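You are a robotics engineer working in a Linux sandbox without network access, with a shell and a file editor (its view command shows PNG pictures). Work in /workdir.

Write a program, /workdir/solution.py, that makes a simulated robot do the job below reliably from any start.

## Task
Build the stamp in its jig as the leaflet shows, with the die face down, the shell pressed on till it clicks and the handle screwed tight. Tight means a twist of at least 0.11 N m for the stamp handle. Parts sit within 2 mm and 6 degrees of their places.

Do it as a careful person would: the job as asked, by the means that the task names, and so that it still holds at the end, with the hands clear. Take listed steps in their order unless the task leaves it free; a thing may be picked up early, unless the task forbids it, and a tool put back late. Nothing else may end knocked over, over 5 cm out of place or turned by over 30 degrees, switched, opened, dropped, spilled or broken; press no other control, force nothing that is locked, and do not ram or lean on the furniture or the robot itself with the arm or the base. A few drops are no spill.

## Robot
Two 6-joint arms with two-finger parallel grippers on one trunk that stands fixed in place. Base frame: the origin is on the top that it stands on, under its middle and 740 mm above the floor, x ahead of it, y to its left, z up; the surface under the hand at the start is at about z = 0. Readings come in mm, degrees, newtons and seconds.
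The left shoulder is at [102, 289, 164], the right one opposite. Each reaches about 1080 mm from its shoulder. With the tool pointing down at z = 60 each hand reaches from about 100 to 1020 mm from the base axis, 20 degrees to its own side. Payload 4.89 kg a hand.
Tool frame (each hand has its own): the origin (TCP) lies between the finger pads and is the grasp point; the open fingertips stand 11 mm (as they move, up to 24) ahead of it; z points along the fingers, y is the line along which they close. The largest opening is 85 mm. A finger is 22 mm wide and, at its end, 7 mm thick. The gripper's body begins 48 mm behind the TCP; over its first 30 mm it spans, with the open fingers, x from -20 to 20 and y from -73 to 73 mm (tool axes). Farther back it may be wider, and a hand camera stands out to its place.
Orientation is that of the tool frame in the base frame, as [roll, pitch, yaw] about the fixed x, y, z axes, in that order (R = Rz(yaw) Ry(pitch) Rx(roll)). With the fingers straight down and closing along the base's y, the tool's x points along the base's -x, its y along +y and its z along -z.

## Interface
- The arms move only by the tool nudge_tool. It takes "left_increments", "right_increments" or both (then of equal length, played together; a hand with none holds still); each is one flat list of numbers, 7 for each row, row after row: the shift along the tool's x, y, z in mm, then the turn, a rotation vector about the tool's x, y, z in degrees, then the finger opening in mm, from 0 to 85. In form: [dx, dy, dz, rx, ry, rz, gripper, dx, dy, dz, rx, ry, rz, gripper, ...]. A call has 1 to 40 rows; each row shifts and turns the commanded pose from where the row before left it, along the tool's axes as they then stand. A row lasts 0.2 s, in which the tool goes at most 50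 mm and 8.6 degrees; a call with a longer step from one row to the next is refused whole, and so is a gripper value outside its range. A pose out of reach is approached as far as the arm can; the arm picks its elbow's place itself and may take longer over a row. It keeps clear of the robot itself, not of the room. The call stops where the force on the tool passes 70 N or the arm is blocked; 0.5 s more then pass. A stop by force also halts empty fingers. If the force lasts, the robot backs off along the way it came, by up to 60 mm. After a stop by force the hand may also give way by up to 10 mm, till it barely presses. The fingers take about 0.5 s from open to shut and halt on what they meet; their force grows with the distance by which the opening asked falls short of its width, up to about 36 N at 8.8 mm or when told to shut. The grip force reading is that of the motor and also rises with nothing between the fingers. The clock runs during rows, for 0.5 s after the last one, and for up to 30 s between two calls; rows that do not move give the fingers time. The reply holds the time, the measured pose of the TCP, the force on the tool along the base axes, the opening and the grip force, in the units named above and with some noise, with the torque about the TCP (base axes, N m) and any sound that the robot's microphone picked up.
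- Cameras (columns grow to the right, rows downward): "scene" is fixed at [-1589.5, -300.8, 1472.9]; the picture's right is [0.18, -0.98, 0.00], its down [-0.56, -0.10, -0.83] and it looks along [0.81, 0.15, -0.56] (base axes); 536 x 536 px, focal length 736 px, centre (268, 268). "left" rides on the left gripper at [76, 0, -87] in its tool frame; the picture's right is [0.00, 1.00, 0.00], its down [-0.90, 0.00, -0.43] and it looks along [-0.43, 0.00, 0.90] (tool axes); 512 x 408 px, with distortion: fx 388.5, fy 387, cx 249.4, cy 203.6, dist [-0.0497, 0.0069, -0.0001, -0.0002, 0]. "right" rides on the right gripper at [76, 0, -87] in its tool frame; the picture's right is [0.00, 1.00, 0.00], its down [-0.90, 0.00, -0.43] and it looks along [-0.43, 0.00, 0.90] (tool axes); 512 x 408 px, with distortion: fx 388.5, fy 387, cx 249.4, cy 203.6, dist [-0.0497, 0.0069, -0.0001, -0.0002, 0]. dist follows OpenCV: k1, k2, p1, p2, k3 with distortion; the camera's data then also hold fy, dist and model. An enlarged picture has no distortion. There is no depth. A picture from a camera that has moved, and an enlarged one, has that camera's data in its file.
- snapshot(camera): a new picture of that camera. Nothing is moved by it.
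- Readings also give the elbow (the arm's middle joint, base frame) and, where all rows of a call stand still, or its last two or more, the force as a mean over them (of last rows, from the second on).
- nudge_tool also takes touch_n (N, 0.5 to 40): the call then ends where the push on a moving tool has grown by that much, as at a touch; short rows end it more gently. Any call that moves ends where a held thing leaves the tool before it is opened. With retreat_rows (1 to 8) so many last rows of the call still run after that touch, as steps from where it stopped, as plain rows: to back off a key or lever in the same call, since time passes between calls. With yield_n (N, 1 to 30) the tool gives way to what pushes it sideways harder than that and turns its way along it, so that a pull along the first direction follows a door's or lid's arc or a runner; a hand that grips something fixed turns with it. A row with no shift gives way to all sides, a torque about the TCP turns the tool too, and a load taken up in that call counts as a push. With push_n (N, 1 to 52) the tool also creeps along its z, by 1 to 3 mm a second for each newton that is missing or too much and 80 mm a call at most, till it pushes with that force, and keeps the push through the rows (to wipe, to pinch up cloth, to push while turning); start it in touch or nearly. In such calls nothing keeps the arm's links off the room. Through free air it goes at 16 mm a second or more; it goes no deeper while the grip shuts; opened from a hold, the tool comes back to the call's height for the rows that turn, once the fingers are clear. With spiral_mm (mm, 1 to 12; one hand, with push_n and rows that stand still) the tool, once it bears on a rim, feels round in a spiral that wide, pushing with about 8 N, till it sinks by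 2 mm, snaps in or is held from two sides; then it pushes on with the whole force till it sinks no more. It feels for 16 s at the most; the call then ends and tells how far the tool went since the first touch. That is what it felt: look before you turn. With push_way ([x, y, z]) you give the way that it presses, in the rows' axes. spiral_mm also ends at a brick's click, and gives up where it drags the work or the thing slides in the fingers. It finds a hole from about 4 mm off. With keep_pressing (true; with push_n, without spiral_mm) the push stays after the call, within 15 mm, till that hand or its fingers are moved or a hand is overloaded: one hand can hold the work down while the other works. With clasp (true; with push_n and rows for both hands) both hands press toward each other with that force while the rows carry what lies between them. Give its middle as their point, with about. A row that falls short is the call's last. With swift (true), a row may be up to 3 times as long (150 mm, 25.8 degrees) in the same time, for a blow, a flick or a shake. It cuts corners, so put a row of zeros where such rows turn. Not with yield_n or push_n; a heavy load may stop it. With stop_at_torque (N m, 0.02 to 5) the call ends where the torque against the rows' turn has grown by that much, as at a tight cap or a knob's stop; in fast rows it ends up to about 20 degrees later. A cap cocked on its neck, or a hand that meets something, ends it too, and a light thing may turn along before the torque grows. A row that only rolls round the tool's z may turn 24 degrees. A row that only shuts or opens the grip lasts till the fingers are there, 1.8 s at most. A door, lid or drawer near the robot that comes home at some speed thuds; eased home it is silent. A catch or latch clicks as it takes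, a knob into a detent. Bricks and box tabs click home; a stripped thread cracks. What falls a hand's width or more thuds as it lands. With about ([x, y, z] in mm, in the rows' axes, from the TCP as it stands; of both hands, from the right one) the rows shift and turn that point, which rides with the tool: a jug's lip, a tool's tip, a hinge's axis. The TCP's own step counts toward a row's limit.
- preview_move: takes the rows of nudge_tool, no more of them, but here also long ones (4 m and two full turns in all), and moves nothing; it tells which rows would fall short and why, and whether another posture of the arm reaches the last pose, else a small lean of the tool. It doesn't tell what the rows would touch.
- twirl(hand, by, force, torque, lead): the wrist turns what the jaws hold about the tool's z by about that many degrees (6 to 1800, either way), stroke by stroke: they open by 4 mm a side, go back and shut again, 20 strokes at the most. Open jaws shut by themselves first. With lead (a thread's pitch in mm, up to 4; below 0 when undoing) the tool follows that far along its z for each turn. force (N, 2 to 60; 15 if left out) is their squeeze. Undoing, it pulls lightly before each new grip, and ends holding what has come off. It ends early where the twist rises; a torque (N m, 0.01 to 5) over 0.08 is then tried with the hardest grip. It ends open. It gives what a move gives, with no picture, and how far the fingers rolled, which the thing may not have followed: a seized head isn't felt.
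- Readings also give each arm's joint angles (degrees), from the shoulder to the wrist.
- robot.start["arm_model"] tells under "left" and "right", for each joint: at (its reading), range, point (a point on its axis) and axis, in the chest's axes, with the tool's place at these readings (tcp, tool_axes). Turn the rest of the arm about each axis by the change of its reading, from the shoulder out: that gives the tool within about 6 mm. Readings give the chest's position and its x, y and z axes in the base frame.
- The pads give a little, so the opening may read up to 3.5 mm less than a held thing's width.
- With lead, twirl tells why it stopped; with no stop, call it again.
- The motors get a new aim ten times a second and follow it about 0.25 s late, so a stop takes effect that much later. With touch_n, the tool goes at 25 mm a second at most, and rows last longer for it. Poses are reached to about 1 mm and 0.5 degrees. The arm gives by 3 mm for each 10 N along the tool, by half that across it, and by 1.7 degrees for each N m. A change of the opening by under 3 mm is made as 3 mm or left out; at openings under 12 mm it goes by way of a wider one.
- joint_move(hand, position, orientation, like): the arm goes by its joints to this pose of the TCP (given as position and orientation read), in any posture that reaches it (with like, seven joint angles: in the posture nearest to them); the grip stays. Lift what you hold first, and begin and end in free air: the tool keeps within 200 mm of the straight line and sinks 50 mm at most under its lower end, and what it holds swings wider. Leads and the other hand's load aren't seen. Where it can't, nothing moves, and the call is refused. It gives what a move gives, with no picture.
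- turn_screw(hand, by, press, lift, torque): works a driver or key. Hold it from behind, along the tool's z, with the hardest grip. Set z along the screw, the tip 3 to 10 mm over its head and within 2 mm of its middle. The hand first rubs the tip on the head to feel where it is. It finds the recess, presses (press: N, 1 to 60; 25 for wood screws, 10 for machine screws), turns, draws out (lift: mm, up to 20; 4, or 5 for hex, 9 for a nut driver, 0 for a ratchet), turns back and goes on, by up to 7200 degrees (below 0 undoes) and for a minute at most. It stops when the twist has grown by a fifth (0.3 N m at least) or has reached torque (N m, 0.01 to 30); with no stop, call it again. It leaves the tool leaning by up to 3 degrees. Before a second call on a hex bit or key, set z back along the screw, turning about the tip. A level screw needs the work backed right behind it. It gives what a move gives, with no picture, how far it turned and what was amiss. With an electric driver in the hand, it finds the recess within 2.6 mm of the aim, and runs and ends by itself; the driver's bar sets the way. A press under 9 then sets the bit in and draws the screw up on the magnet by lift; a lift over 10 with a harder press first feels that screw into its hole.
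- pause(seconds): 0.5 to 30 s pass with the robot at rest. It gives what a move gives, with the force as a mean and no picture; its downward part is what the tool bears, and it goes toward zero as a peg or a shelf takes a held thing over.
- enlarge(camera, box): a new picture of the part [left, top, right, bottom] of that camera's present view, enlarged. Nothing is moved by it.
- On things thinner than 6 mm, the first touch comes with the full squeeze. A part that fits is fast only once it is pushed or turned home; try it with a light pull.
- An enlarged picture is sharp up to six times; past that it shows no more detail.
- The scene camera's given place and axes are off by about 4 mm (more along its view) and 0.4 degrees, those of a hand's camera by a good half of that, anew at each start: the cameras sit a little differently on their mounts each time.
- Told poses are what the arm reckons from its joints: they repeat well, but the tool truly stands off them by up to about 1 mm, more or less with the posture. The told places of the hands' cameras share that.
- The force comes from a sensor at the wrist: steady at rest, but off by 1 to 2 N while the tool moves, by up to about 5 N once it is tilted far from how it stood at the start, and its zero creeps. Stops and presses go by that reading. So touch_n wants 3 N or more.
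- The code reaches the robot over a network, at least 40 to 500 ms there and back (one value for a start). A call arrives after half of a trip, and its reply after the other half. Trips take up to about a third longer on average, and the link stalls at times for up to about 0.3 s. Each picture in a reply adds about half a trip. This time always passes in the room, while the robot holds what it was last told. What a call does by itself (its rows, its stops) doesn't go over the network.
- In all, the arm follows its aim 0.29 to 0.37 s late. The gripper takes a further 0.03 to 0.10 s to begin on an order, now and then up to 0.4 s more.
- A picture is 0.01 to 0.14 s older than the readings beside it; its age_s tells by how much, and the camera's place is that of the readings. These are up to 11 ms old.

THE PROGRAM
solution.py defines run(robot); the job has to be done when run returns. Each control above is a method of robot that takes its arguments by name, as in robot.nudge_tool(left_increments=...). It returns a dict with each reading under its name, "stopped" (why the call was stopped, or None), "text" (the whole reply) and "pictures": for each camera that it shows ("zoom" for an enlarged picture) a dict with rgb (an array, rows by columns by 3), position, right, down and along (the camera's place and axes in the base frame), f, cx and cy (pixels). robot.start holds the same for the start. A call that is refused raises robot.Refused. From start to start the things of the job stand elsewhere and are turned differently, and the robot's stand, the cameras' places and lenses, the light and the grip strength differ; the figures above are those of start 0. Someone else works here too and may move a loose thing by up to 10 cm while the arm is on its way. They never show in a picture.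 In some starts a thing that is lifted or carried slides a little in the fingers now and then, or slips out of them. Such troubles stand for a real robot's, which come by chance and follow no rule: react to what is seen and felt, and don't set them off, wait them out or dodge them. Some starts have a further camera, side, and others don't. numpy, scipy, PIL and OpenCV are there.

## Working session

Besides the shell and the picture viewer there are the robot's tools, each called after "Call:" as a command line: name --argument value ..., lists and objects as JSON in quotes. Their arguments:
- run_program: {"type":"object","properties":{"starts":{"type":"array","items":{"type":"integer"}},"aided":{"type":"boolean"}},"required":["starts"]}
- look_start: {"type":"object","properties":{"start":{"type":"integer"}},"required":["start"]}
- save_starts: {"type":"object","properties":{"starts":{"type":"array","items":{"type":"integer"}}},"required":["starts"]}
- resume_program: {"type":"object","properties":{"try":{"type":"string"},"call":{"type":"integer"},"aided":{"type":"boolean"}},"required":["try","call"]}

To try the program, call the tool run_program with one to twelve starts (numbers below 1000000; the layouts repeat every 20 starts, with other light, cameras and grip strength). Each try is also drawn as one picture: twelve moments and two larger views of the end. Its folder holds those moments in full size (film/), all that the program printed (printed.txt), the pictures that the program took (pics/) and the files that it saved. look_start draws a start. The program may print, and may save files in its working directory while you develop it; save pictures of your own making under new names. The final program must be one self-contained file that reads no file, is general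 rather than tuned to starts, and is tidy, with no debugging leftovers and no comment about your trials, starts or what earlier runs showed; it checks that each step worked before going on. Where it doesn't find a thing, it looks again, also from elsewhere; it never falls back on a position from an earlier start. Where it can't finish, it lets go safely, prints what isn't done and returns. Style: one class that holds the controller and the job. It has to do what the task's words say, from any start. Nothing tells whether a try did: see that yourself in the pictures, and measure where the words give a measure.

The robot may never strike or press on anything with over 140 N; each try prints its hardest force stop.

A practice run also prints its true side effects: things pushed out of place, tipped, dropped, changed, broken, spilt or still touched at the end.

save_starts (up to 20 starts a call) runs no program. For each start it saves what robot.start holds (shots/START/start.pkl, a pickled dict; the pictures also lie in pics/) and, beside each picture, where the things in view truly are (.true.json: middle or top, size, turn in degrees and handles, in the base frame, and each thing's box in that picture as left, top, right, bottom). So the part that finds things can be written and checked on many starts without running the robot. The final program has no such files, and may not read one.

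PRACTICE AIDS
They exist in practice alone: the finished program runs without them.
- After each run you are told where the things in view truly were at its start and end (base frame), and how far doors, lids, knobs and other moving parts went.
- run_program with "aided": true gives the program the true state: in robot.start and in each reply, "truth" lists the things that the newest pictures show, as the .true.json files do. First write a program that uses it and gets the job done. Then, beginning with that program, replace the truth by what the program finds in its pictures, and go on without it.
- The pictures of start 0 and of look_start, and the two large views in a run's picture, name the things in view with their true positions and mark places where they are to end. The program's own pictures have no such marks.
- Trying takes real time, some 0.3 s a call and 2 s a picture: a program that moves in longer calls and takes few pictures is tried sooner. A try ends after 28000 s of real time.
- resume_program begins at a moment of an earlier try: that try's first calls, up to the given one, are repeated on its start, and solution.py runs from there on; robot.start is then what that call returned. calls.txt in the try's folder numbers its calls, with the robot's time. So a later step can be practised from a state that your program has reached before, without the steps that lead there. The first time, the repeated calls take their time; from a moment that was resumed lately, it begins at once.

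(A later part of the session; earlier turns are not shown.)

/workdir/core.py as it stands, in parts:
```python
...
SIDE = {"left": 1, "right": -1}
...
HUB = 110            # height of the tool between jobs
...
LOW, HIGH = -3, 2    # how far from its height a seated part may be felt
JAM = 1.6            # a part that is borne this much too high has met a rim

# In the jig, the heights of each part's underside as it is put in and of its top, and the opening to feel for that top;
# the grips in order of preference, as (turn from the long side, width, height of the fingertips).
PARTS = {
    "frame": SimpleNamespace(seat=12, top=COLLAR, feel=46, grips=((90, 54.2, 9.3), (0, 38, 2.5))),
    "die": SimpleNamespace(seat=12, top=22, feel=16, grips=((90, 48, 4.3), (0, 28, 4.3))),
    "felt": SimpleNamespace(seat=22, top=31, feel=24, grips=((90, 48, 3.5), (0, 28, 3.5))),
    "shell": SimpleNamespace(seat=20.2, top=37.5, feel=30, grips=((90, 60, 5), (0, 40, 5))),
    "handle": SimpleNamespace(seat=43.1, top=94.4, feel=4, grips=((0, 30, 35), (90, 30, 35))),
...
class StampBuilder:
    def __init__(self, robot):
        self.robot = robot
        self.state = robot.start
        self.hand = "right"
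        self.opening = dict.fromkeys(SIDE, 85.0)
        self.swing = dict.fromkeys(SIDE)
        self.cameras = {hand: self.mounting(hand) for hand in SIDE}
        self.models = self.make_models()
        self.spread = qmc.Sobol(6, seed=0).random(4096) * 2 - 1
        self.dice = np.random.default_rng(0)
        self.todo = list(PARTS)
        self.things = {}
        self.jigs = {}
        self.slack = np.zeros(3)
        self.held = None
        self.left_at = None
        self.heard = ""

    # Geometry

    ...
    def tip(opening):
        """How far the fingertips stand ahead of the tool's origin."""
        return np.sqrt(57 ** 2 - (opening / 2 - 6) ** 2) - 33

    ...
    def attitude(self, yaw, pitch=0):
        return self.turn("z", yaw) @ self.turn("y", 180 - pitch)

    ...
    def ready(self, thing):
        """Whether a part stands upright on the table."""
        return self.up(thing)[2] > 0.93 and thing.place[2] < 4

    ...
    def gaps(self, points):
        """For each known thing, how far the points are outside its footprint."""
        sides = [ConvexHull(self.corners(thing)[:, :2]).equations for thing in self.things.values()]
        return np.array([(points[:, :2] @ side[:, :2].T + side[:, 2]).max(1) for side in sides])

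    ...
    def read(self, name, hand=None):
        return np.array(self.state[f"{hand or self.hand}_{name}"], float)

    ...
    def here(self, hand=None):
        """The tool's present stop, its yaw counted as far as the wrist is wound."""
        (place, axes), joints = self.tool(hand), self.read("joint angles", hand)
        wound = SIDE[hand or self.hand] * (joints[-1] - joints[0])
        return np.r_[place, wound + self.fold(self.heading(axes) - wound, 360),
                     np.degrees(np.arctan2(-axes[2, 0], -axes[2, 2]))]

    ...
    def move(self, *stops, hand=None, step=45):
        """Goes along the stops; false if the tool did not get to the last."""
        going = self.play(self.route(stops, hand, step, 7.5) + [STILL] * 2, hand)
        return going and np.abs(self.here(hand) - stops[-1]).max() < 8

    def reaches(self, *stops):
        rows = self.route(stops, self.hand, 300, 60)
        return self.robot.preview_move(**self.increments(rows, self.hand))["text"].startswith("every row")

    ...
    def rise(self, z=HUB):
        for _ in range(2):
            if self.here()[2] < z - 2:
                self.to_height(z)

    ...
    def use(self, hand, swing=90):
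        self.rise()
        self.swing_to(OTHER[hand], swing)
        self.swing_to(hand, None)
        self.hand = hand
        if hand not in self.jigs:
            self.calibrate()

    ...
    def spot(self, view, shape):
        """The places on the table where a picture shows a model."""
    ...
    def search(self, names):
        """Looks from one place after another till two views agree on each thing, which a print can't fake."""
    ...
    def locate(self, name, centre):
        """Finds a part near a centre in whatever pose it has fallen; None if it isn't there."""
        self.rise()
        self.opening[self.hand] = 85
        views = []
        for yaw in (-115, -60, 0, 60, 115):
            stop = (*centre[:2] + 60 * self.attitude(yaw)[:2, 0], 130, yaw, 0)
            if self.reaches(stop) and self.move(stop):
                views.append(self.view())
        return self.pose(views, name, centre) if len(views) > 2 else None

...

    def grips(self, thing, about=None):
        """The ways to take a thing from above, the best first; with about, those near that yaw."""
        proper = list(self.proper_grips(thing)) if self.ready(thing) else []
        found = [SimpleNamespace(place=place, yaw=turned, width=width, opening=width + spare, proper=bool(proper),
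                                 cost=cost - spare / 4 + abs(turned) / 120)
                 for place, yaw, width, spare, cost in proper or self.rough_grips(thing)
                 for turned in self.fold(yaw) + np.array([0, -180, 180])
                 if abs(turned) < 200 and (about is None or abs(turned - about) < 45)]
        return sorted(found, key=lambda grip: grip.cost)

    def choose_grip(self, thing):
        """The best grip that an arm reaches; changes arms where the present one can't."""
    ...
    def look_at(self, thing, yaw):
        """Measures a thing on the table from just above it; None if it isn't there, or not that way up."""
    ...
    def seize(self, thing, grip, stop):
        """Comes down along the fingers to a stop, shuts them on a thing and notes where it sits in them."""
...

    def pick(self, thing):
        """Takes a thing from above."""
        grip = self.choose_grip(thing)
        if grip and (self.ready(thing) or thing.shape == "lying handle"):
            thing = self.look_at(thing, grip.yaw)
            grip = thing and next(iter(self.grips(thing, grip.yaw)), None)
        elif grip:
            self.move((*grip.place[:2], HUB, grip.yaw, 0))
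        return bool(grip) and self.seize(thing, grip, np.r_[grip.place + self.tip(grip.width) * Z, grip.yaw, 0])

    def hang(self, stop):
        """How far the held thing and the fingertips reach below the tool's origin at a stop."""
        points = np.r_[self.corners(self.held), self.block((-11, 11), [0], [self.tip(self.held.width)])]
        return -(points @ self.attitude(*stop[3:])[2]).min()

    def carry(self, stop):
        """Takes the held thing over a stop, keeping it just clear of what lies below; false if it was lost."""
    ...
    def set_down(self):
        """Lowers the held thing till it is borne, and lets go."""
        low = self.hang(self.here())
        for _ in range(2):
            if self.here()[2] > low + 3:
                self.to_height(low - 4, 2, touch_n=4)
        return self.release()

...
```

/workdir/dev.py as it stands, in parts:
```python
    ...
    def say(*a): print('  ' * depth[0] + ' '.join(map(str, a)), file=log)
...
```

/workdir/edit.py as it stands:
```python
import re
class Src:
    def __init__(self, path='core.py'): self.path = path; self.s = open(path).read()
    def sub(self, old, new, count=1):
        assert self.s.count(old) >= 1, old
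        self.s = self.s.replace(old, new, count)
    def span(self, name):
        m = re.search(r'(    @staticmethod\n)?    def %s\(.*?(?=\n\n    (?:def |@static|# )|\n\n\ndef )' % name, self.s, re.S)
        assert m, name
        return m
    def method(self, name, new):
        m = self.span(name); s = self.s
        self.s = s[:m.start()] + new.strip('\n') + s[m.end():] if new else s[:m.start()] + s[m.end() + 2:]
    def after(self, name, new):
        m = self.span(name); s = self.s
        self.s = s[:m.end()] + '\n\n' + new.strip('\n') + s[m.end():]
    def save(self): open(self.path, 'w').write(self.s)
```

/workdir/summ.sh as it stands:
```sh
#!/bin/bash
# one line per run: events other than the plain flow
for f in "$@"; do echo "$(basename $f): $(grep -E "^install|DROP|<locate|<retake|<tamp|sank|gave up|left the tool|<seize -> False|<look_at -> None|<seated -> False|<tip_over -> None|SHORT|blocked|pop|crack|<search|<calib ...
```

```bash
cd /workdir && cat > e43.py <<'E'
from edit import Src
s = Src()
s.sub('''JAM = 1.6            # a part that is borne this much too high has met a rim
''', '''JAM = 1.6            # a part that is borne this much too high has met a rim
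MAST = 80            # room to leave round the axis of the robot's mast
''')
s.sub('''        self.left_at = None
        self.heard = ""
''', '''        self.left_at = None
        self.missed = []
        self.heard = ""
''')
s.after('reaches', '''
    def crowding(self, place, yaw):
        """How far the tool or its camera comes into the room round the mast."""
        camera = place[:2] + (self.attitude(yaw) @ self.cameras[self.hand]["position"])[:2]
        return max(0, MAST - np.hypot(*place[:2]), MAST - np.hypot(*camera))
''')
s.sub('''        for yaw in (-115, -60, 0, 60, 115):
            stop = (*centre[:2] + 60 * self.attitude(yaw)[:2, 0], 130, yaw, 0)
            if self.reaches(stop) and self.move(stop):
''', '''        for yaw in (-115, -60, 0, 60, 115, 170):
            stop = np.r_[centre[:2] + 60 * self.attitude(yaw)[:2, 0], 130, yaw, 0]
            if len(views) < 5 and self.crowding(stop, yaw) < 15 and self.reaches(stop) and self.move(stop):
''')
s.sub('''    def grips(self, thing, about=None):''', '''    def drawback(self, place, yaw):
        """What speaks against any grip: a wound wrist, the mast close by, and having just missed with it."""
        misses = sum(np.abs(np.r_[place[:2], yaw] - missed).max() < 8 for missed in self.missed)
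        return abs(yaw) / 120 + self.crowding(place, yaw) / 5 + 4 * misses

    def grips(self, thing, about=None):''')
s.sub('cost=cost - spare / 4 + abs(turned) / 120)', 'cost=cost - spare / 4 + self.drawback(place, turned))')
s.method('pick', '''
    def pick(self, thing):
        """Takes a thing from above."""
        grip = chosen = self.choose_grip(thing)
        if not chosen:
            return False
        if self.ready(thing) or thing.shape == "lying handle":
            thing = self.look_at(thing, grip.yaw)
            grip = thing and next(iter(self.grips(thing, grip.yaw)), None)
        else:
            self.move((*grip.place[:2], HUB, grip.yaw, 0))
        if grip and self.seize(thing, grip, np.r_[grip.place + self.tip(grip.width) * Z, grip.yaw, 0]):
            return True
        self.missed.append(np.r_[chosen.place[:2], chosen.yaw])
        return False
''')
s.save()
E
python e43.py && diff core.py core_039.py | head -90
cat > mast.py <<'E'


# ---------------- development experiment: parts are first laid next to the mast ----------------
def experiment(b, truth, say):
    rng = np.random.default_rng(int(b.robot.start['pictures']['left']['rgb'].sum()) % 100003 + SEED)
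    for hand in SIDE: b.move((*b.here(hand)[:2], 400, 0, 0), hand=hand)
    b.use('right'); b.search(b.todo)
    names = list(rng.permutation(list(PARTS)))[:2]
    for name, angle in zip(names, rng.permutation([rng.uniform(-60, -30), rng.uniform(20, 55)])):
        if name not in b.things: continue
        thing = b.things.pop(name)
        r = rng.uniform(97, 115); spot = np.array([r * np.cos(np.radians(angle)), r * np.sin(np.radians(angle)), 0])
        if b.gaps(spot[None]).min() < 50 or not b.pick(thing): b.things[name] = thing; continue
        for yaw in angle + rng.permutation([90, -90, 120, -120, 150, -150]):
            stop = np.r_[spot, yaw, 0]
            if abs(yaw) < 190 and b.reaches(stop + (0, 0, 100, 0, 0), stop + (0, 0, 22, 0, 0)):
                if b.carry(stop): b.things[name] = b.set_down()
                break
        if b.held: b.things[name] = b.set_down()
        say('LAID', name, b.here()); b.rise(); b.move((260, 0, 130, 0, 0))
    b.things = {k: v for k, v in b.things.items() if k not in PARTS}; b.missed = []
    b.move((320, 0, 350, 0, 0))
E
(cat core.py; echo "SEED = 1"; cat mast.py dev.py) > solution.py; python -c "import ast;ast.parse(open('/workdir/solution.py').read())"
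```

```text
30d29
< MAST = 80            # room to leave round the axis of the robot's mast
67d65
<         self.missed = []
240,244d237
<     def crowding(self, place, yaw):
<         """How far the tool or its camera comes into the room round the mast."""
<         camera = place[:2] + (self.attitude(yaw) @ self.cameras[self.hand]["position"])[:2]
<         return max(0, MAST - np.hypot(*place[:2]), MAST - np.hypot(*camera))
< 
566,568c559,561
<         for yaw in (-115, -60, 0, 60, 115, 170):
<             stop = np.r_[centre[:2] + 60 * self.attitude(yaw)[:2, 0], 130, yaw, 0]
<             if len(views) < 5 and self.crowding(stop, yaw) < 15 and self.reaches(stop) and self.move(stop):
---
>         for yaw in (-115, -60, 0, 60, 115):
>             stop = (*centre[:2] + 60 * self.attitude(yaw)[:2, 0], 130, yaw, 0)
>             if self.reaches(stop) and self.move(stop):
644,648d636
<     def drawback(self, place, yaw):
<         """What speaks against any grip: a wound wrist, the mast close by, and having just missed with it."""
<         misses = sum(np.abs(np.r_[place[:2], yaw] - missed).max() < 8 for missed in self.missed)
<         return abs(yaw) / 120 + self.crowding(place, yaw) / 5 + 4 * misses
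< 
653c641
<                                  cost=cost - spare / 4 + self.drawback(place, turned))
---
>                                  cost=cost - spare / 4 + abs(turned) / 120)
709,712c697,698
<         grip = chosen = self.choose_grip(thing)
<         if not chosen:
<             return False
<         if self.ready(thing) or thing.shape == "lying handle":
---
>         grip = self.choose_grip(thing)
>         if grip and (self.ready(thing) or thing.shape == "lying handle"):
715c701
<         else:
---
>         elif grip:
717,720c703
<         if grip and self.seize(thing, grip, np.r_[grip.place + self.tip(grip.width) * Z, grip.yaw, 0]):
<             return True
<         self.missed.append(np.r_[chosen.place[:2], chosen.yaw])
<         return False
---
>         return bool(grip) and self.seize(thing, grip, np.r_[grip.place + self.tip(grip.width) * Z, grip.yaw, 0])
```

Call:
run_program --starts '[301,303,305,307,310,313,315,318,323,335]' --aided true

```text
start 301: the program ran to its end; ended at 1151 s after 1055 calls; force stops 0; side effects: none; picture: runs/043_start301/film.png
truly, at the start (base frame, mm): stamp frame middle [431.0, 134.0, 8.0], turned -94.0 degrees; stamp die middle [114.0, 65.0, 5.0], turned -149.0 degrees; ink felt middle [346.0, 136.0, 5.0], turned -87.0 degrees; stamp shell middle [273.0, -138.0, 14.0], turned -166.0 degrees; stamp handle middle [463.0, 25.0, 14.0], turned -35.0 degrees; leaflet middle [630.0, 107.0, 133.0], turned -88.0 degrees; pack of photo paper middle [662.0, 557.0, 39.0], turned -93.0 degrees; pack of photo paper middle [660.0, 560.0, 13.0], turned -86.0 degrees
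truly, at the end (base frame, mm): stamp frame middle [340.0, 0.0, 20.0], turned -90.0 degrees; stamp die middle [340.0, 0.0, 17.0], turned -89.0 degrees; ink felt middle [340.0, 0.0, 27.0], turned -89.0 degrees; stamp shell middle [340.0, 0.0, 33.0], turned -90.0 degrees; stamp handle middle [200.0, 66.0, 14.0], turned -22.0 degrees; leaflet middle [630.0, 107.0, 133.0], turned -88.0 degrees
Not done: handle (the handle would not go into its place).

start 303: the program ran to its end; ended at 846 s after 425 calls; force stops 0; side effects: none; picture: runs/043_start303/film.png
truly, at the start (base frame, mm): stamp frame middle [211.0, -190.0, 8.0], turned 18.0 degrees; stamp die middle [274.0, 231.0, 5.0], turned 75.0 degrees; ink felt middle [354.0, -150.0, 5.0], turned -32.0 degrees; stamp shell middle [45.0, -110.0, 14.0], turned -151.0 degrees; stamp handle middle [72.0, -261.0, 14.0], turned -84.0 degrees; leaflet middle [544.0, -32.0, 133.0], turned -88.0 degrees; box of label rolls middle [600.0, -600.0, 31.0], turned -97.0 degrees
truly, at the end (base frame, mm): stamp frame middle [240.0, -50.0, 20.0], turned -91.0 degrees; stamp shell middle [240.0, -50.0, 33.0], turned 89.0 degrees; stamp handle middle [240.0, -50.0, 66.0], turned 121.0 degrees; leaflet middle [544.0, -32.0, 133.0], turned -88.0 degrees
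The stamp is built.

start 305: the program ran to its end; ended at 1019 s after 957 calls; force stops 0; side effects: none; picture: runs/043_start305/film.png
truly, at the start (base frame, mm): stamp frame middle [128.0, 130.0, 8.0], turned -45.0 degrees; stamp die middle [174.0, 46.0, 5.0], turned -138.0 degrees; ink felt middle [336.0, 142.0, 5.0], turned 155.0 degrees; stamp shell middle [146.0, -47.0, 14.0], turned 97.0 degrees; stamp handle middle [325.0, -167.0, 14.0], turned 134.0 degrees; leaflet middle [607.0, -75.0, 133.0], turned -95.0 degrees; pack of photo paper middle [612.0, 557.0, 39.0], turned -93.0 degrees; pack of photo paper middle [610.0, 560.0, 13.0], turned -86.0 degrees
truly, at the end (base frame, mm): stamp frame middle [291.0, 0.0, 20.0], turned -90.0 degrees; stamp die middle [290.0, 0.0, 17.0], turned -90.0 degrees; ink felt middle [290.0, 1.0, 27.0], turned 90.0 degrees; stamp shell middle [291.0, 0.0, 33.0], turned 90.0 degrees; stamp handle middle [180.0, 65.0, 14.0], turned -22.0 degrees; leaflet middle [607.0, -75.0, 133.0], turned -95.0 degrees
Not done: handle (the handle would not go into its place).

start 307: the program ran to its end; ended at 922 s after 581 calls; force stops 0; side effects: none; picture: runs/043_start307/film.png
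truly, at the start (base frame, mm): stamp frame middle [293.0, -92.0, 8.0], turned -22.0 degrees; stamp die middle [313.0, 197.0, 5.0], turned -15.0 degrees; ink felt middle [437.0, 344.0, 5.0], turned 114.0 degrees; stamp shell middle [404.0, 208.0, 14.0], turned -130.0 degrees; stamp handle middle [362.0, -110.0, 14.0], turned 170.0 degrees; leaflet middle [633.0, 218.0, 133.0], turned -80.0 degrees; pack of photo paper middle [662.0, 657.0, 39.0], turned -93.0 degrees; pack of photo paper middle [660.0, 660.0, 13.0], turned -86.0 degrees
truly, at the end (base frame, mm): stamp frame middle [340.0, 100.0, 20.0], turned -90.0 degrees; ink felt middle [437.0, 344.0, 5.0], turned 114.0 degrees; stamp shell middle [404.0, 209.0, 14.0], turned -130.0 degrees; stamp handle middle [101.0, 67.0, 14.0], turned 49.0 degrees; leaflet middle [633.0, 218.0, 133.0], turned -80.0 degrees
Not done: felt, shell, handle (the felt would not go into its place).

start 310: the program ran to its end; ended at 563 s after 423 calls; force stops 0; side effects: none; picture: runs/043_start310/film.png
truly, at the start (base frame, mm): stamp frame middle [312.0, -225.0, 8.0], turned -56.0 degrees; stamp die middle [472.0, 160.0, 5.0], turned 12.0 degrees; ink felt middle [220.0, 219.0, 5.0], turned 6.0 degrees; stamp shell middle [221.0, -193.0, 14.0], turned 121.0 degrees; stamp handle middle [395.0, -274.0, 14.0], turned -30.0 degrees; leaflet middle [605.0, -134.0, 133.0], turned -85.0 degrees; pack of photo paper middle [662.0, 457.0, 39.0], turned -93.0 degrees; pack of photo paper middle [660.0, 460.0, 13.0], turned -86.0 degrees
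truly, at the end (base frame, mm): stamp frame middle [91.0, 40.0, 8.0], turned 54.0 degrees; stamp die middle [472.0, 160.0, 5.0], turned 12.0 degrees; ink felt middle [220.0, 219.0, 5.0], turned 6.0 degrees; stamp shell middle [78.0, -74.0, 14.0], turned -163.0 degrees; stamp handle middle [395.0, -274.0, 14.0], turned -30.0 degrees
Not done: frame, die, felt, shell, handle (the frame would not go into its place).

start 313: the program ran to its end; ended at 1098 s after 982 calls; force stops 0; side effects: none; picture: runs/043_start313/film.png
truly, at the start (base frame, mm): stamp frame middle [169.0, 67.0, 8.0], turned 95.0 degrees; stamp die middle [160.0, -40.0, 5.0], turned 32.0 degrees; ink felt middle [344.0, -204.0, 5.0], turned -38.0 degrees; stamp shell middle [207.0, -145.0, 14.0], turned -37.0 degrees; stamp handle middle [436.0, -88.0, 14.0], turned -124.0 degrees; leaflet middle [610.0, -91.0, 133.0], turned -91.0 degrees; box of label rolls middle [650.0, -600.0, 31.0], turned -97.0 degrees
truly, at the end (base frame, mm): stamp frame middle [290.0, -50.0, 20.0], turned 90.0 degrees; stamp die middle [291.0, -50.0, 17.0], turned 90.0 degrees; ink felt middle [290.0, -50.0, 27.0], turned -90.0 degrees; stamp shell middle [290.0, -50.0, 33.0], turned -90.0 degrees; stamp handle middle [200.0, 65.0, 14.0], turned -22.0 degrees; leaflet middle [610.0, -91.0, 133.0], turned -91.0 degrees
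Not done: handle (the handle would not go into its place).

start 315: the program ran to its end; ended at 696 s after 330 calls; force stops 0; side effects: none; picture: runs/043_start315/film.png
truly, at the start (base frame, mm): stamp frame middle [354.0, 30.0, 8.0], turned -160.0 degrees; stamp die middle [179.0, 76.0, 5.0], turned -39.0 degrees; ink felt middle [304.0, -190.0, 5.0], turned 17.0 degrees; stamp shell middle [238.0, -261.0, 14.0], turned 78.0 degrees; stamp handle middle [111.0, -52.0, 14.0], turned 150.0 degrees; leaflet middle [514.0, -130.0, 133.0], turned -92.0 degrees; box of label rolls middle [600.0, -650.0, 31.0], turned -97.0 degrees
truly, at the end (base frame, mm): stamp frame middle [240.0, -100.0, 20.0], turned -91.0 degrees; stamp die middle [240.0, -100.0, 17.0], turned -91.0 degrees; ink felt middle [240.0, -100.0, 27.0], turned 89.0 degrees; stamp shell middle [240.0, -100.0, 33.0], turned 89.0 degrees; stamp handle middle [240.0, -100.0, 66.0], turned 106.0 degrees; leaflet middle [514.0, -130.0, 133.0], turned -92.0 degrees
The stamp is built.

start 318: the program ran to its end; ended at 851 s after 418 calls; force stops 0; side effects: none; picture: runs/043_start318/film.png
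truly, at the start (base frame, mm): stamp frame middle [266.0, 71.0, 8.0], turned -22.0 degrees; stamp die middle [363.0, 229.0, 5.0], turned 127.0 degrees; ink felt middle [395.0, -126.0, 5.0], turned -38.0 degrees; stamp shell middle [419.0, -268.0, 14.0], turned -33.0 degrees; stamp handle middle [239.0, -133.0, 14.0], turned 11.0 degrees; leaflet middle [586.0, -3.0, 133.0], turned -87.0 degrees
truly, at the end (base frame, mm): stamp frame middle [340.0, 0.0, 20.0], turned -91.0 degrees; stamp die middle [340.0, -1.0, 17.0], turned 89.0 degrees; ink felt middle [340.0, -1.0, 27.0], turned -91.0 degrees; stamp shell middle [340.0, 0.0, 33.0], turned -91.0 degrees; stamp handle middle [340.0, 0.0, 66.0], turned 102.0 degrees; leaflet middle [586.0, -3.0, 133.0], turned -87.0 degrees
The stamp is built.

start 323: the program ran to its end; ended at 738 s after 387 calls; force stops 0; side effects: none; picture: runs/043_start323/film.png
truly, at the start (base frame, mm): stamp frame middle [211.0, -190.0, 8.0], turned 18.0 degrees; stamp die middle [274.0, 231.0, 5.0], turned 75.0 degrees; ink felt middle [354.0, -150.0, 5.0], turned -32.0 degrees; stamp shell middle [45.0, -110.0, 14.0], turned -151.0 degrees; stamp handle middle [72.0, -261.0, 14.0], turned -84.0 degrees; leaflet middle [544.0, -32.0, 133.0], turned -88.0 degrees; box of label rolls middle [600.0, -600.0, 31.0], turned -97.0 degrees
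truly, at the end (base frame, mm): stamp frame middle [240.0, -50.0, 20.0], turned 89.0 degrees; stamp shell middle [240.0, -50.0, 33.0], turned 89.0 degrees; stamp handle middle [240.0, -50.0, 66.0], turned 110.0 degrees; leaflet middle [544.0, -32.0, 133.0], turned -88.0 degrees
The stamp is built.

start 335: the program ran to its end; ended at 614 s after 307 calls; force stops 0; side effects: none; picture: runs/043_start335/film.png
truly, at the start (base frame, mm): stamp frame middle [354.0, 30.0, 8.0], turned -160.0 degrees; stamp die middle [179.0, 76.0, 5.0], turned -39.0 degrees; ink felt middle [304.0, -190.0, 5.0], turned 17.0 degrees; stamp shell middle [238.0, -261.0, 14.0], turned 78.0 degrees; stamp handle middle [111.0, -52.0, 14.0], turned 150.0 degrees; leaflet middle [514.0, -130.0, 133.0], turned -92.0 degrees; box of label rolls middle [600.0, -650.0, 31.0], turned -97.0 degrees
truly, at the end (base frame, mm): stamp frame middle [240.0, -100.0, 20.0], turned -91.0 degrees; stamp die middle [240.0, -100.0, 17.0], turned -91.0 degrees; ink felt middle [240.0, -100.0, 27.0], turned 89.0 degrees; stamp shell middle [240.0, -100.0, 33.0], turned 89.0 degrees; stamp handle middle [240.0, -100.0, 66.0], turned -80.0 degrees; leaflet middle [514.0, -130.0, 133.0], turned -92.0 degrees
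The stamp is built.
```

```bash
cd /workdir && cp final_041.py solution.py && ./summ.sh runs/043_*; grep -H LAID runs/043_*/log.txt | cut -c1-150
```

```text
043_start301: s cal s |fr s |di slip cF L0 |fe |sh slip cF L0 |ha SHORT SHORT miss tipfail SHORT SHORT L85 SHORT SHORT miss tipfail SHORT SHORT L85 SHORT SHORT miss tipfail L85 SHORT SHORT miss tipfail SHORT SHORT L85 SHORT SHORT miss tipfail SHORT SHORT L85 SHORT SHORT miss tipfail SHORT SHORT L85 SHORT SHORT miss tipfail SHORT SHORT L85 SHORT SHORT miss tipfail L85 SHORT SHORT miss tipfail SHORT SHORT L85 SHORT SHORT miss tipfail L85 SHORT SHORT miss tipfail SHORT SHORT L85 SHORT SHORT miss tipfail SHORT SHORT 
043_start303: s cal s |fr s |di cal |fe |sh slip cF x L19 L0 slip cF SHORT L0 slip |ha 
043_start305: s cal s |fr s |di |fe |sh slip |ha SHORT SHORT miss tipfail SHORT SHORT L85 SHORT SHORT miss tipfail L85 SHORT SHORT miss tipfail L85 SHORT SHORT miss tipfail L85 SHORT SHORT miss tipfail L85 SHORT SHORT miss tipfail L85 SHORT SHORT miss tipfail L85 SHORT SHORT miss tipfail L85 SHORT SHORT miss tipfail L85 SHORT SHORT miss tipfail L85 SHORT SHORT miss tipfail L85 SHORT SHORT miss tipfail SHORT SHORT 
043_start307: s cal s |fr s |di |fe s L0 gone L0 miss s L0 gone L0 miss s L0 miss L0 miss s L0 gone L0 miss s L0 gone L0 miss s L0 gone L0 miss 
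043_start310: s cal s |fr s gone L0 gone s gone L0 gone s gone L0 gone s gone L0 gone s gone L0 gone s gone L0 gone 
043_start313: s cal s |fr s |di |fe |sh |ha SHORT SHORT miss tipfail SHORT SHORT L85 SHORT SHORT miss tipfail SHORT SHORT L85 SHORT SHORT miss tipfail L85 SHORT SHORT miss tipfail SHORT SHORT L85 SHORT SHORT miss tipfail SHORT SHORT L85 SHORT SHORT miss tipfail L85 SHORT SHORT miss tipfail SHORT SHORT L85 SHORT SHORT miss tipfail SHORT SHORT L85 SHORT SHORT miss tipfail L85 SHORT SHORT miss tipfail SHORT SHORT L85 SHORT SHORT miss tipfail L85 SHORT SHORT miss tipfail SHORT SHORT 
043_start315: s cal s slip cF |fr s |di |fe |sh cal slip |ha 
043_start318: s cal s |fr s |di s Lnone cal s miss L0 |fe |sh slip |ha 
043_start323: s cal s |fr s |di cal |fe |sh slip |ha 
043_start335: s cal s |fr s |di |fe |sh cal |ha 
runs/043_start301/log.txt:LAID die [114.1  64.9  25.  -58.5  -0. ]
runs/043_start301/log.txt:LAID felt [ 74.1        -77.7         28.4        103.69965093   0.2000003 ]
runs/043_start303/log.txt:LAID frame [ 6.890e+01  7.810e+01  2.980e+01  1.687e+02 -1.000e-01]
runs/043_start305/log.txt:LAID felt [ 84.8         72.6         26.4        -79.49965093   0.2000003 ]
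runs/043_start307/log.txt:LAID handle [ 87.3         72.8         29.9        160.7005236   -0.30000046]
runs/043_start307/log.txt:LAID die [ 76.9        -73.9         25.5         75.70034907  -0.2000003 ]
runs/043_start310/log.txt:LAID frame [ 91.3         40.4         29.4        143.7005236    0.30000046]
runs/043_start310/log.txt:LAID shell [ 77.8        -73.5         23.8        106.49930187   0.40000061]
runs/043_start313/log.txt:LAID handle [ 69.4        -86.6         30.7         69.49982547  -0.10000015]
runs/043_start313/log.txt:LAID frame [ 92.1         66.9         29.4        -54.09982547   0.10000015]
runs/043_start315/log.txt:LAID frame [261.9  32.9  45.1  14.    0.3]
runs/043_start315/log.txt:LAID handle [ 9.11000000e+01 -5.78000000e+01  3.05000000e+01  5.75000000e+01
runs/043_start318/log.txt:LAID handle [ 77.3  72.2  30.9 -46.8   0.1]
runs/043_start318/log.txt:LAID frame [ 74.         -70.6         25.4         76.09965093  -0.2000003 ]
runs/043_start323/log.txt:LAID shell [  44.5        -109.4          23.5         118.90034907   -0.2000003 ]
```

```bash
cd /workdir && awk '/^install\(handle/{p=1} p' runs/043_start305/log.txt | grep -v swing_to | cut -c1-260 | head -36; echo ......; awk '/^install\(felt/{p=1} p' runs/043_start307/log.txt | grep -v "swing_to\|spot" | cut -c1-230 | head -50
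```

```text
install(handle) t=284.9 #147
  pick(<shape=lying handle place=[318.4,-180.1,0] score=0.87 yaw=-115.2>) t=284.9 #147
    choose_grip(<shape=lying handle place=[318.4,-180.1,0] score=0.87 yaw=-115.2>) t=284.9 #147
    <choose_grip -> <place=[318.5,-180,7.5] yaw=64.8 width=30.7 opening=46.7 proper=False cost=-22.8> @[291,-0.1,109.8,-0.3,-0.1] w=29.6  
    look_at(<shape=lying handle place=[318.4,-180.1,0] score=0.87 yaw=-115.2>,64.8) t=288.2 #150
      fit <shape=lying handle place=[318.6,-180.6,0] score=0.89 yaw=-114.7> from [318.4,-180.1,0] true [325,-167,14] y134.0 t85 #152
    <look_at -> <shape=lying handle place=[318.6,-180.6,0] score=0.89 yaw=-114.7> @[325,-166.3,95.5,64.8,0.1] w=84.8  
    seize(<shape=lying handle place=[318.6,-180.6,0] score=0.89 yaw=-114.7>,<place=[318.6,-180.6,7.5] yaw=65.3 width=30.7 opening=46.7 proper=False cost=-22.8>,[318.6,-180.6,30.7,65.3,0]) t=291.8 #152
    <seize -> True @[318.5,-180.4,30.8,65.2,-0] w=29.2  
  <pick -> True @[318.5,-180.4,30.8,65.2,-0] w=29.2  
  put_right(handle) t=298.6 #155
    free_spot() t=298.6 #155
    <free_spot -> [180,80,0,-90,0] @[318.5,-180.4,30.8,65.2,-0] w=29.2  
    carry([180,80,0,-90,0]) t=298.6 #195
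    HELD true [180,66,28] y-23.0 t86
    <carry -> True @[180.3,80.4,45.1,-89.6,-0] w=29.2  
    set_down() t=316.7 #198
      ! nudge_tool #199 stopped in row 9 (right hand): the force on the tool changed by as much as was asked; the commanded pose now l  [180.0, 80.5, 30.9] F [0.0, 0.6, 1.3] w 29.2 
    <set_down -> <shape=lying handle place=[180.1,80.7,0.1] yaw=90> @[180,80.5,30.9,-90.1,-0] w=48.8  
    tip_over(<shape=lying handle place=[180.1,80.7,0.1] yaw=90>) t=321.6 #200
      look_at(<shape=lying handle place=[180.1,80.7,0] yaw=90>,-90) t=323.7 #201
        fit <shape=lying handle place=[180.4,80,0] score=0.87 yaw=89.9> from [180.1,80.7,0] true [180,66,14] y-22.0 t85 #203
      <look_at -> <shape=lying handle place=[180.4,80,0] score=0.87 yaw=89.9> @[180.7,64.8,95.2,-89.6,0] w=84.8  
      ! nudge_tool #204 None  [181.0, 80.4, 104.2] F [0.1, 1.4, 0.5] w 84.8 SHORT 98.9, 100.2, 99.1, 157.4] right_elbow: [117.2, -276.0, 560.1] right hand out of reach, approached as far as the arm can: row 4 (row 4: the arm would meet the other arm; short by 
      seize(<shape=lying handle place=[180.4,80,0] score=0.87 yaw=89.9>,<place=[180.4,79.9,7.5] yaw=-90.1 width=30.7 opening=46.7 proper=False cost=-22.6>,[180.4,89.2,28.8,-90.1,35]) t=327.5 #204
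        ! nudge_tool #205 None  [180.9, 81.5, 103.2] F [0.2, 1.0, 1.2] w 46.8 SHORT 98.7, 100.2, 99.1, 157.4] right_elbow: [118.0, -275.3, 558.8] right hand out of reach, approached as far as the arm can: row 1 (row 1: the arm would meet the other arm; short b
      <seize -> False @[180.9,81.5,103.2,-90,21.9] w=46.8  
    <tip_over -> None @[180.9,81.5,103.2,-90,21.9] w=46.8  
  <put_right -> None @[180.9,81.5,103.2,-90,21.9] w=46.8 true [180,66,14] y-22.0 t85 
  locate(handle,[180,80.5,30.9]) t=329.2 #205
    ! nudge_tool #206 None  [180.9, 81.5, 103.2] F [-0.1, 1.0, 0.7] w 46.8 SHORT 98.7, 100.2, 99.1, 157.4] right_elbow: [118.0, -275.3, 558.8] right hand out of reach, approached as far as the arm can: row 1 (row 1: the arm would meet the other arm; short by 7
    ! nudge_tool #207 None  [180.9, 81.5, 103.2] F [-0.1, 1.0, 1.0] w 46.8 SHORT 98.7, 100.2, 99.1, 157.4] right_elbow: [118.0, -275.3, 558.8] right hand out of reach, approached as far as the arm can: row 1 (row 1: the arm would meet the other arm; short by 7
    pose <shape=handle place=[180.2,37.6,12.9] score=0.92 yaw=68.1 tilt=86>
    pose <shape=handle place=[176.9,92.5,16.4] score=0.35 yaw=-146.4 tilt=94>
  <locate -> <shape=handle place=[180.2,37.6,12.9] score=0.92 yaw=68.1 tilt=86> @[239.3,70.3,130,169.7,-0] w=84.8 true [180,66,14] y-22.0 t85 
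  pick(<shape=handle place=[180.2,37.6,12.9] score=0.92 yaw=68.1 tilt=86>) t=346.7 #221
......
install(felt) t=248.1 #133
  search([felt,shell,handle]) t=250.1 #134
  <search -> None @[319.1,-0.4,300.7,-0.3,-0.1] w=85.0  
  locate(felt,[340.7,99.6,0,-89.9,0]) t=279.9 #162
    pose <shape=felt place=[405.2,198.7,2.97] score=0.42 yaw=50.6 tilt=6>
    pose <shape=felt place=[404.1,197.6,13.3] score=0.42 yaw=-127.4 tilt=168>
    pose <shape=felt place=[404.9,199.1,3.5] score=0.42 yaw=51.5 tilt=9>
    pose <shape=felt place=[404.3,197.7,12.9] score=0.42 yaw=-128 tilt=170>
    pose <shape=felt place=[404.8,199.2,3.8] score=0.42 yaw=51.9 tilt=10>
    pose <shape=felt place=[404.1,197.5,13.5] score=0.42 yaw=-127.1 tilt=168>
  <locate -> <shape=felt place=[404.9,198.3,0] yaw=50.6> @[399.3,89.3,130.1,169.9,-0] w=85.0 true [437,344,5] y114.0 t0 
  pick(<shape=felt place=[404.9,198.3,0] yaw=50.6>) t=297.9 #178
    choose_grip(<shape=felt place=[404.9,198.3,0] yaw=50.6>) t=297.9 #178
    <choose_grip -> <place=[404.9,198.3,3.5] yaw=-39.4 width=48 opening=64 proper=True cost=-18.7> @[340.9,99,109.3,0.5,0.4] w=85.0  
    look_at(<shape=felt place=[404.9,198.3,0] yaw=50.6>,-39.4) t=312.4 #180
      fit <shape=felt place=[407.2,196.6,0] score=0.48 yaw=50.1> from [404.9,198.3,0] true [437,344,5] y114.0 t0 #182
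    <look_at -> None @[404.4,198.3,84.2,-39.5,-0.1] w=85.0  
  <pick -> False @[404.4,198.3,84.2,-39.5,-0.1] w=85.0  
  locate(felt,[404.9,198.3,4.5]) t=315.1 #182
    pose <shape=felt place=[412.2,209,7.8] score=0.4 yaw=50.4 tilt=1>
    pose <shape=felt place=[412,208.9,16.8] score=0.4 yaw=-129.6 tilt=178>
    pose <shape=felt place=[412.2,209,7.9] score=0.41 yaw=50.3>
    pose <shape=felt place=[412,209.1,16.9] score=0.4 yaw=-129.8 tilt=178>
    pose <shape=felt place=[412.2,209,7.9] score=0.41 yaw=50.3 tilt=1>
    pose <shape=felt place=[412.2,208.9,17] score=0.41 yaw=-129.7 tilt=180>
  <locate -> <shape=felt place=[412.2,209,7.9] score=0.41 yaw=50.3 tilt=1> @[430,143.9,129.9,115.1,-0.2] w=85.0 true [437,344,5] y114.0 t0 
  pick(<shape=felt place=[412.2,209,7.9] score=0.41 yaw=50.3 tilt=1>) t=332.2 #198
    choose_grip(<shape=felt place=[412.2,209,7.9] score=0.41 yaw=50.3 tilt=1>) t=332.2 #198
    <choose_grip -> <place=[412.2,209,9.1] yaw=-39.7 width=47.9 opening=63.9 proper=False cost=-25.6> @[340.4,99.9,109,-0,0.4] w=85.0  
    seize(<shape=felt place=[412.2,209,7.9] score=0.41 yaw=50.3 tilt=1>,<place=[412.2,209,9.1] yaw=-39.7 width=47.9 opening=63.9 proper=False cost=-25.6>,[412.2,209,30.1,-39.7,0]) t=348.3 #201
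      ! nudge_tool #203 stopped in row 11 (right hand): the force on the tool changed by as much as was asked; the commanded pose now   [412.1, 209.1, 35.0] F [-0.6, -0.6, 1.8] w 64.4 
    <seize -> False @[412.1,209.1,35,-39.7,0.1] w=64.4  
  <pick -> False @[412.1,209.1,35,-39.7,0.1] w=64.4  
  search([felt,shell,handle]) t=354.5 #204
  <search -> None @[320.3,-0.7,299.9,0,-0.2] w=85.0  
  locate(felt,[340.7,99.6,0,-89.9,0]) t=386.3 #232
    pose <shape=felt place=[404.9,198.9,2.88] score=0.39 yaw=-129.3 tilt=7>
    pose <shape=felt place=[404.3,198,12.4] score=0.39 yaw=51.2 tilt=172>
    pose <shape=felt place=[404.7,199.2,3.4] score=0.39 yaw=-128.4 tilt=9>
    pose <shape=felt place=[404.5,198,11.8] score=0.39 yaw=50.2 tilt=174>
    pose <shape=felt place=[404.9,199,3.1] score=0.39 yaw=51 tilt=7>
    pose <shape=felt place=[404.5,197.9,11.9] score=0.39 yaw=-129.5 tilt=174>
  <locate -> <shape=felt place=[404.7,198.4,0] yaw=-129.3> @[399.7,89.7,130.3,170,-0.2] w=85.0 true [437,344,5] y114.0 t0 
  pick(<shape=felt place=[404.7,198.4,0] yaw=-129.3>) t=404.4 #248
    choose_grip(<shape=felt place=[404.7,198.4,0] yaw=-129.3>) t=404.4 #248
    <choose_grip -> <place=[404.7,198.4,3.5] yaw=140.7 width=48 opening=64 proper=True cost=-17.8> @[341,99.5,109.1,0.1,0.1] w=85.0  
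    look_at(<shape=felt place=[404.7,198.4,0] yaw=-129.3>,140.7) t=421.0 #250
      fit <shape=felt place=[404,199.2,0] score=0.45 yaw=-129.9> from [404.7,198.4,0] true [437,344,5] y114.0 t0 #252
    <look_at -> None @[404.4,198.1,84.1,140.4,-0.1] w=85.0  
  <pick -> False @[404.4,198.1,84.1,140.4,-0.1] w=85.0  
```

```bash
cd /workdir && awk '/^install\(frame/{p=1} p' runs/043_start310/log.txt | grep -E "choose_grip ->|fit |locate ->" | cut -c1-200 | head -24; ls runs/043_start310/*.jpg | head -12 | tr '\n' ' '
```

```text
    <choose_grip -> <place=[91.5,38.1,2.5] yaw=54 width=38 opening=54 proper=True cost=-12.2> @[340.2,-99.9,109.6,0,0.1] w=85.1  
      fit <shape=frame place=[91.3,39.8,0] score=0.22 yaw=54.1> from [91.5,38.1,0] true [91,40,8] y54.0 t0 #106
  <locate -> <shape=frame place=[91.1,40.1,0] yaw=-126.3> @[150.7,27.9,129.7,170.4,-0] w=85.1 true [91,40,8] y54.0 t0 
    <choose_grip -> <place=[91.1,40.1,2.5] yaw=53.7 width=38 opening=54 proper=True cost=-7.9> @[339.7,-100.5,108.1,-0.1,-0.2] w=85.1  
      fit <shape=frame place=[90.9,40.3,0] score=0.2 yaw=-126.6> from [91.1,40.1,0] true [91,40,8] y54.0 t0 #127
    <choose_grip -> <place=[91.5,38.5,2.5] yaw=53.9 width=38 opening=54 proper=True cost=-4.2> @[339,-100.5,109.8,0.1,-0.2] w=85.1  
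      fit <shape=frame place=[91.1,40.4,0] score=0.21 yaw=52.9> from [91.5,38.5,0] true [91,40,8] y54.0 t0 #165
  <locate -> <shape=frame place=[91,40.1,0] yaw=-126.2> @[150.6,28.3,130.6,170.3,-0.1] w=85.1 true [91,40,8] y54.0 t0 
    <choose_grip -> <place=[91,40.1,2.5] yaw=53.8 width=38 opening=54 proper=True cost=0.09> @[340.3,-100.7,109.8,-0.1,0.2] w=85.1  
      fit <shape=frame place=[91.2,39.8,0] score=0.21 yaw=-125.8> from [91,40.1,0] true [91,40,8] y54.0 t0 #186
    <choose_grip -> <place=[91.2,38.5,2.5] yaw=54.2 width=38 opening=54 proper=True cost=3.8> @[340.1,-100.8,110.7,0.2,-0.2] w=85.1  
      fit <shape=frame place=[91.2,39.7,0] score=0.22 yaw=54.3> from [91.2,38.5,0] true [91,40,8] y54.0 t0 #224
  <locate -> <shape=frame place=[91.2,40.2,0] yaw=-126.1> @[150.5,27.6,129.7,169.6,0.2] w=85.1 true [91,40,8] y54.0 t0 
    <choose_grip -> <place=[91.2,40.2,2.5] yaw=53.9 width=38 opening=54 proper=True cost=8> @[339.9,-100,110.8,0.3,0.2] w=85.1  
      fit <shape=frame place=[91.4,39.9,0] score=0.23 yaw=-125.5> from [91.2,40.2,0] true [91,40,8] y54.0 t0 #245
    <choose_grip -> <place=[91.6,38.3,2.5] yaw=53.9 width=38 opening=54 proper=True cost=11.8> @[339.5,-100.4,110.3,0.1,0.1] w=85.1  
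      fit <shape=frame place=[91.3,39.9,0] score=0.23 yaw=54.5> from [91.6,38.3,0] true [91,40,8] y54.0 t0 #283
  <locate -> <shape=frame place=[91,40.2,0] yaw=53.8> @[150.8,27.9,129.8,170,0.1] w=85.1 true [91,40,8] y54.0 t0 
    <choose_grip -> <place=[91,40.2,2.5] yaw=53.8 width=38 opening=54 proper=True cost=16.1> @[339.8,-100.3,109.5,0,0.2] w=85.1  
      fit <shape=frame place=[91.2,40,0] score=0.21 yaw=53.8> from [91,40.2,0] true [91,40,8] y54.0 t0 #304
    <choose_grip -> <place=[91.5,38.6,2.5] yaw=54.1 width=38 opening=54 proper=True cost=19.8> @[339.8,-99.7,109.7,0.1,-0] w=85.1  
      fit <shape=frame place=[91.3,39.6,0] score=0.24 yaw=55.2> from [91.5,38.6,0] true [91,40,8] y54.0 t0 #342
  <locate -> <shape=frame place=[91.2,40.2,0] yaw=-126.3> @[150.8,29,130.2,170.2,-0] w=85.1 true [91,40,8] y54.0 t0 
    <choose_grip -> <place=[91.2,40.2,2.5] yaw=53.7 width=38 opening=54 proper=True cost=24.1> @[340.3,-100.8,110,0.2,0.2] w=85.1  
runs/043_start310/fit042.jpg runs/043_start310/fit056.jpg runs/043_start310/fit106.jpg runs/043_start310/fit127.jpg runs/043_start310/fit165.jpg runs/043_start310/fit186.jpg runs/043_start310/fit224.jpg runs/043_start310/fit245.jpg runs/043_start310/fit283.jpg runs/043_start310/fit304.jpg runs/043_start310/fit342.jpg runs/043_start310/fit363.jpg 
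```

```bash
cd /workdir && grep -E "^ *search|^ *<search|spot |^ *swing_to|^install|LAID" runs/043_start307/log.txt | uniq | cut -c1-170 | awk '!/swing_to\((left,90|right,None)\)/ || 1' | head -64
```

```text
swing_to(left,90) t=3.7 #2
swing_to(right,None) t=10.2 #3
  search([jig]) t=10.2 #3
    spot <shape=jig place=[346.8,106.6,0] score=0.65 yaw=89.7> from [342,105,0]  #7
    spot <shape=jig place=[341.2,106.7,0] score=0.69 yaw=90.2> from [342,105,0]  #10
  <search -> None @[320.1,-0.3,300.2,-0.1,0.1] w=85.0  
search([frame,die,felt,shell,handle]) t=36.2 #20
  spot <shape=frame place=[293.8,-90.5,0] score=0.84 yaw=158.5> from [294,-90,0] true [293,-92,8] y-22.0 t0 #25
  spot <shape=die place=[313.1,198.7,0] score=0.99 yaw=164.6> from [312,201,0] true [313,197,5] y-15.0 t0 #25
  spot <shape=lying handle place=[364.8,-123.1,0] score=0.85 yaw=-78.3> from [363,-123,0] true [362,-110,14] y170.0 t85 #25
  spot <shape=frame place=[293.4,-89.3,0] score=0.85 yaw=158.4> from [294,-87,0] true [293,-92,8] y-22.0 t0 #28
  spot <shape=die place=[313.5,198.7,0] score=0.88 yaw=164.2> from [315,201,0] true [313,197,5] y-15.0 t0 #28
  spot <shape=felt place=[438.4,345.7,0] score=0.99 yaw=113.8> from [441,339,0] true [437,344,5] y114.0 t0 #28
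  spot <shape=shell place=[404.6,209.7,0] score=0.87 yaw=49.6> from [405,210,0] true [404,208,14] y-130.0 t0 #28
  spot <shape=lying handle place=[364.2,-123.1,0] score=0.9 yaw=-79.1> from [366,-114,0] true [362,-110,14] y170.0 t85 #28
  spot <shape=lying handle place=[365.1,-123,0] score=0.89 yaw=-78.1> from [363,-123,0] true [362,-110,14] y170.0 t85 #31
  spot <shape=felt place=[438.5,345.9,0] score=1 yaw=113.9> from [438,345,0] true [437,344,5] y114.0 t0 #37
  spot <shape=shell place=[404.7,209.5,0] score=0.91 yaw=49.5> from [405,210,0] true [404,208,14] y-130.0 t0 #37
<search -> None @[320.2,-0,299.8,-0,-0.3] w=85.0  
    swing_to(left,90) t=67.5 #38
    swing_to(right,None) t=67.5 #38
LAID handle [ 87.3         72.8         29.9        160.7005236   -0.30000046]
    swing_to(left,90) t=106.2 #53
    swing_to(right,None) t=106.2 #53
LAID die [ 76.9        -73.9         25.5         75.70034907  -0.2000003 ]
swing_to(left,90) t=145.2 #71
swing_to(right,None) t=145.2 #71
install(frame) t=145.2 #71
  swing_to(left,90) t=145.2 #71
  swing_to(right,None) t=145.2 #71
  search([frame,die,felt,shell,handle]) t=145.2 #71
    spot <shape=frame place=[293.8,-91.1,0] score=0.88 yaw=158.7> from [294,-90,0] true [293,-92,8] y-22.0 t0 #75
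    spot <shape=die place=[78.1,-72.7,0] score=0.99 yaw=165.8> from [78,-72,0] true [77,-74,5] y-15.0 t0 #75
    spot <shape=lying handle place=[86.8,73,0] score=0.88 yaw=161> from [87,72,0] true [101,67,14] y49.0 t85 #75
    spot <shape=frame place=[293.4,-91.1,0] score=0.81 yaw=158.7> from [294,-93,0] true [293,-92,8] y-22.0 t0 #79
    spot <shape=die place=[77.2,-73.7,0] score=0.99 yaw=165.9> from [78,-72,0] true [77,-74,5] y-15.0 t0 #79
    spot <shape=lying handle place=[86.4,73.5,0] score=0.9 yaw=161> from [87,72,0] true [101,67,14] y49.0 t85 #79
    spot <shape=felt place=[438.1,345.9,0] score=0.99 yaw=113.8> from [435,348,0] true [437,344,5] y114.0 t0 #97
    spot <shape=shell place=[403.7,209.7,0] score=0.91 yaw=50.9> from [402,210,0] true [404,208,14] y-130.0 t0 #97
  <search -> None @[320.5,-0.6,299.7,-0,-0.2] w=84.6  
      swing_to(left,90) t=177.9 #99
      swing_to(right,None) t=177.9 #99
install(die) t=212.4 #116
      swing_to(left,90) t=214.4 #117
      swing_to(right,None) t=214.4 #117
install(felt) t=248.1 #133
  swing_to(left,90) t=250.1 #134
  swing_to(right,None) t=250.1 #134
  search([felt,shell,handle]) t=250.1 #134
    spot <shape=lying handle place=[86.6,73.4,0] score=0.87 yaw=160.9> from [87,75,0] true [101,67,14] y49.0 t85 #138
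    spot <shape=lying handle place=[86.6,74.2,0] score=0.91 yaw=161.1> from [84,75,0] true [101,67,14] y49.0 t85 #142
    spot <shape=felt place=[438.3,346.3,0] score=0.99 yaw=113.8> from [438,345,0] true [437,344,5] y114.0 t0 #160
    spot <shape=shell place=[404.2,210,0] score=0.9 yaw=50.8> from [405,210,0] true [404,208,14] y-130.0 t0 #160
  <search -> None @[319.1,-0.4,300.7,-0.3,-0.1] w=85.0  
      swing_to(left,90) t=297.9 #178
      swing_to(right,None) t=297.9 #178
      swing_to(left,90) t=332.2 #198
      swing_to(right,None) t=332.2 #198
  swing_to(left,90) t=354.5 #204
  swing_to(right,None) t=354.5 #204
  search([felt,shell,handle]) t=354.5 #204
    spot <shape=lying handle place=[86.4,73.2,0] score=0.89 yaw=161.1> from [84,75,0] true [101,67,14] y49.0 t85 #208
    spot <shape=lying handle place=[86.4,74.9,0] score=0.91 yaw=160.7> from [87,75,0] true [101,67,14] y49.0 t85 #212
    spot <shape=felt place=[438.6,346.3,0] score=1 yaw=113.3> from [438,348,0] true [437,344,5] y114.0 t0 #230
```

```bash
cd /workdir && for r in 042_start1007 042_start9167 039_start47; do echo $r; grep -E "spot <shape=(felt|shell)|^ *swing_to\((left,-30|left,120|right,90|right,-30|right,120)" runs/$r/log.txt | cut -c1-150 | head -8; done; grep -E "^ *swing_to|LAID|^install" runs/043_start310/log.txt | uniq | cut -c1-80 | head -30 | tr '\n' ';'
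```

```text
042_start1007
    spot <shape=shell place=[405.4,209.6,0] score=0.86 yaw=49.9> from [405,210,0] true [404,208,14] y-130.0 t0 #28
    spot <shape=felt place=[438.9,345.6,0] score=0.99 yaw=114.2> from [438,345,0] true [437,344,5] y114.0 t0 #37
    spot <shape=shell place=[405,209.3,0] score=0.9 yaw=49.8> from [405,210,0] true [404,208,14] y-130.0 t0 #37
    spot <shape=felt place=[438.2,345.3,0] score=0.98 yaw=114> from [438,345,0] true [437,344,5] y114.0 t0 #40
042_start9167
    spot <shape=shell place=[403.5,207.5,0] score=0.86 yaw=49.7> from [405,207,0] true [404,208,14] y-130.0 t0 #28
    spot <shape=felt place=[437,343,0] score=0.97 yaw=113.8> from [438,342,0] true [437,344,5] y114.0 t0 #37
    spot <shape=shell place=[403.1,207.4,0] score=0.88 yaw=49.6> from [405,207,0] true [404,208,14] y-130.0 t0 #37
    spot <shape=felt place=[436.4,343.6,0] score=0.97 yaw=114.2> from [438,342,0] true [437,344,5] y114.0 t0 #40
039_start47
    spot <shape=felt place=[437.6,343.5,0] score=0.98 yaw=113.6> from [441,336,0] true [437,344,5] y114.0 t0 #28
    spot <shape=shell place=[404,207.5,0] score=0.86 yaw=49.6> from [405,207,0] true [404,208,14] y-130.0 t0 #28
    spot <shape=felt place=[436.7,342.9,0] score=0.95 yaw=114.1> from [435,342,0] true [437,344,5] y114.0 t0 #37
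    spot <shape=shell place=[402.8,207.3,0] score=0.84 yaw=49.2> from [405,207,0] true [404,208,14] y-130.0 t0 #37
    spot <shape=felt place=[436.8,343.4,0] score=0.96 yaw=113.8> from [438,342,0] true [437,344,5] y114.0 t0 #40
swing_to(left,90) t=3.5 #2;swing_to(right,None) t=10.9 #3;    swing_to(left,90) t=69.2 #38;    swing_to(right,None) t=69.2 #38;LAID frame [ 91.3         40.4         29.4        143.7005236    0.30000046];    swing_to(left,90) t=98.4 #52;    swing_to(right,None) t=98.4 #52;LAID shell [ 77.8        -73.5         23.8        106.49930187   0.40000061];swing_to(left,90) t=136.8 #69;swing_to(right,None) t=136.8 #69;install(frame) t=136.8 #69;  swing_to(left,90) t=136.8 #69;  swing_to(right,None) t=136.8 #69;      swing_to(left,90) t=168.7 #96;      swing_to(right,None) t=168.7 #96;      swing_to(left,90) t=189.9 #117;      swing_to(right,None) t=189.9 #117;  swing_to(left,90) t=204.9 #128;  swing_to(right,None) t=204.9 #128;      swing_to(left,90) t=240.2 #155;      swing_to(right,None) t=240.2 #155;      swing_to(left,90) t=261.5 #176;      swing_to(right,None) t=261.5 #176;  swing_to(left,90) t=276.7 #187;  swing_to(right,None) t=276.7 #187;      swing_to(left,90) t=311.0 #214;      swing_to(right,None) t=311.0 #214;      swing_to(left,90) t=332.3 #235;      swing_to(right,None) t=332.3 #235;  swing_to(left,90) t=346.8 #246;
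```

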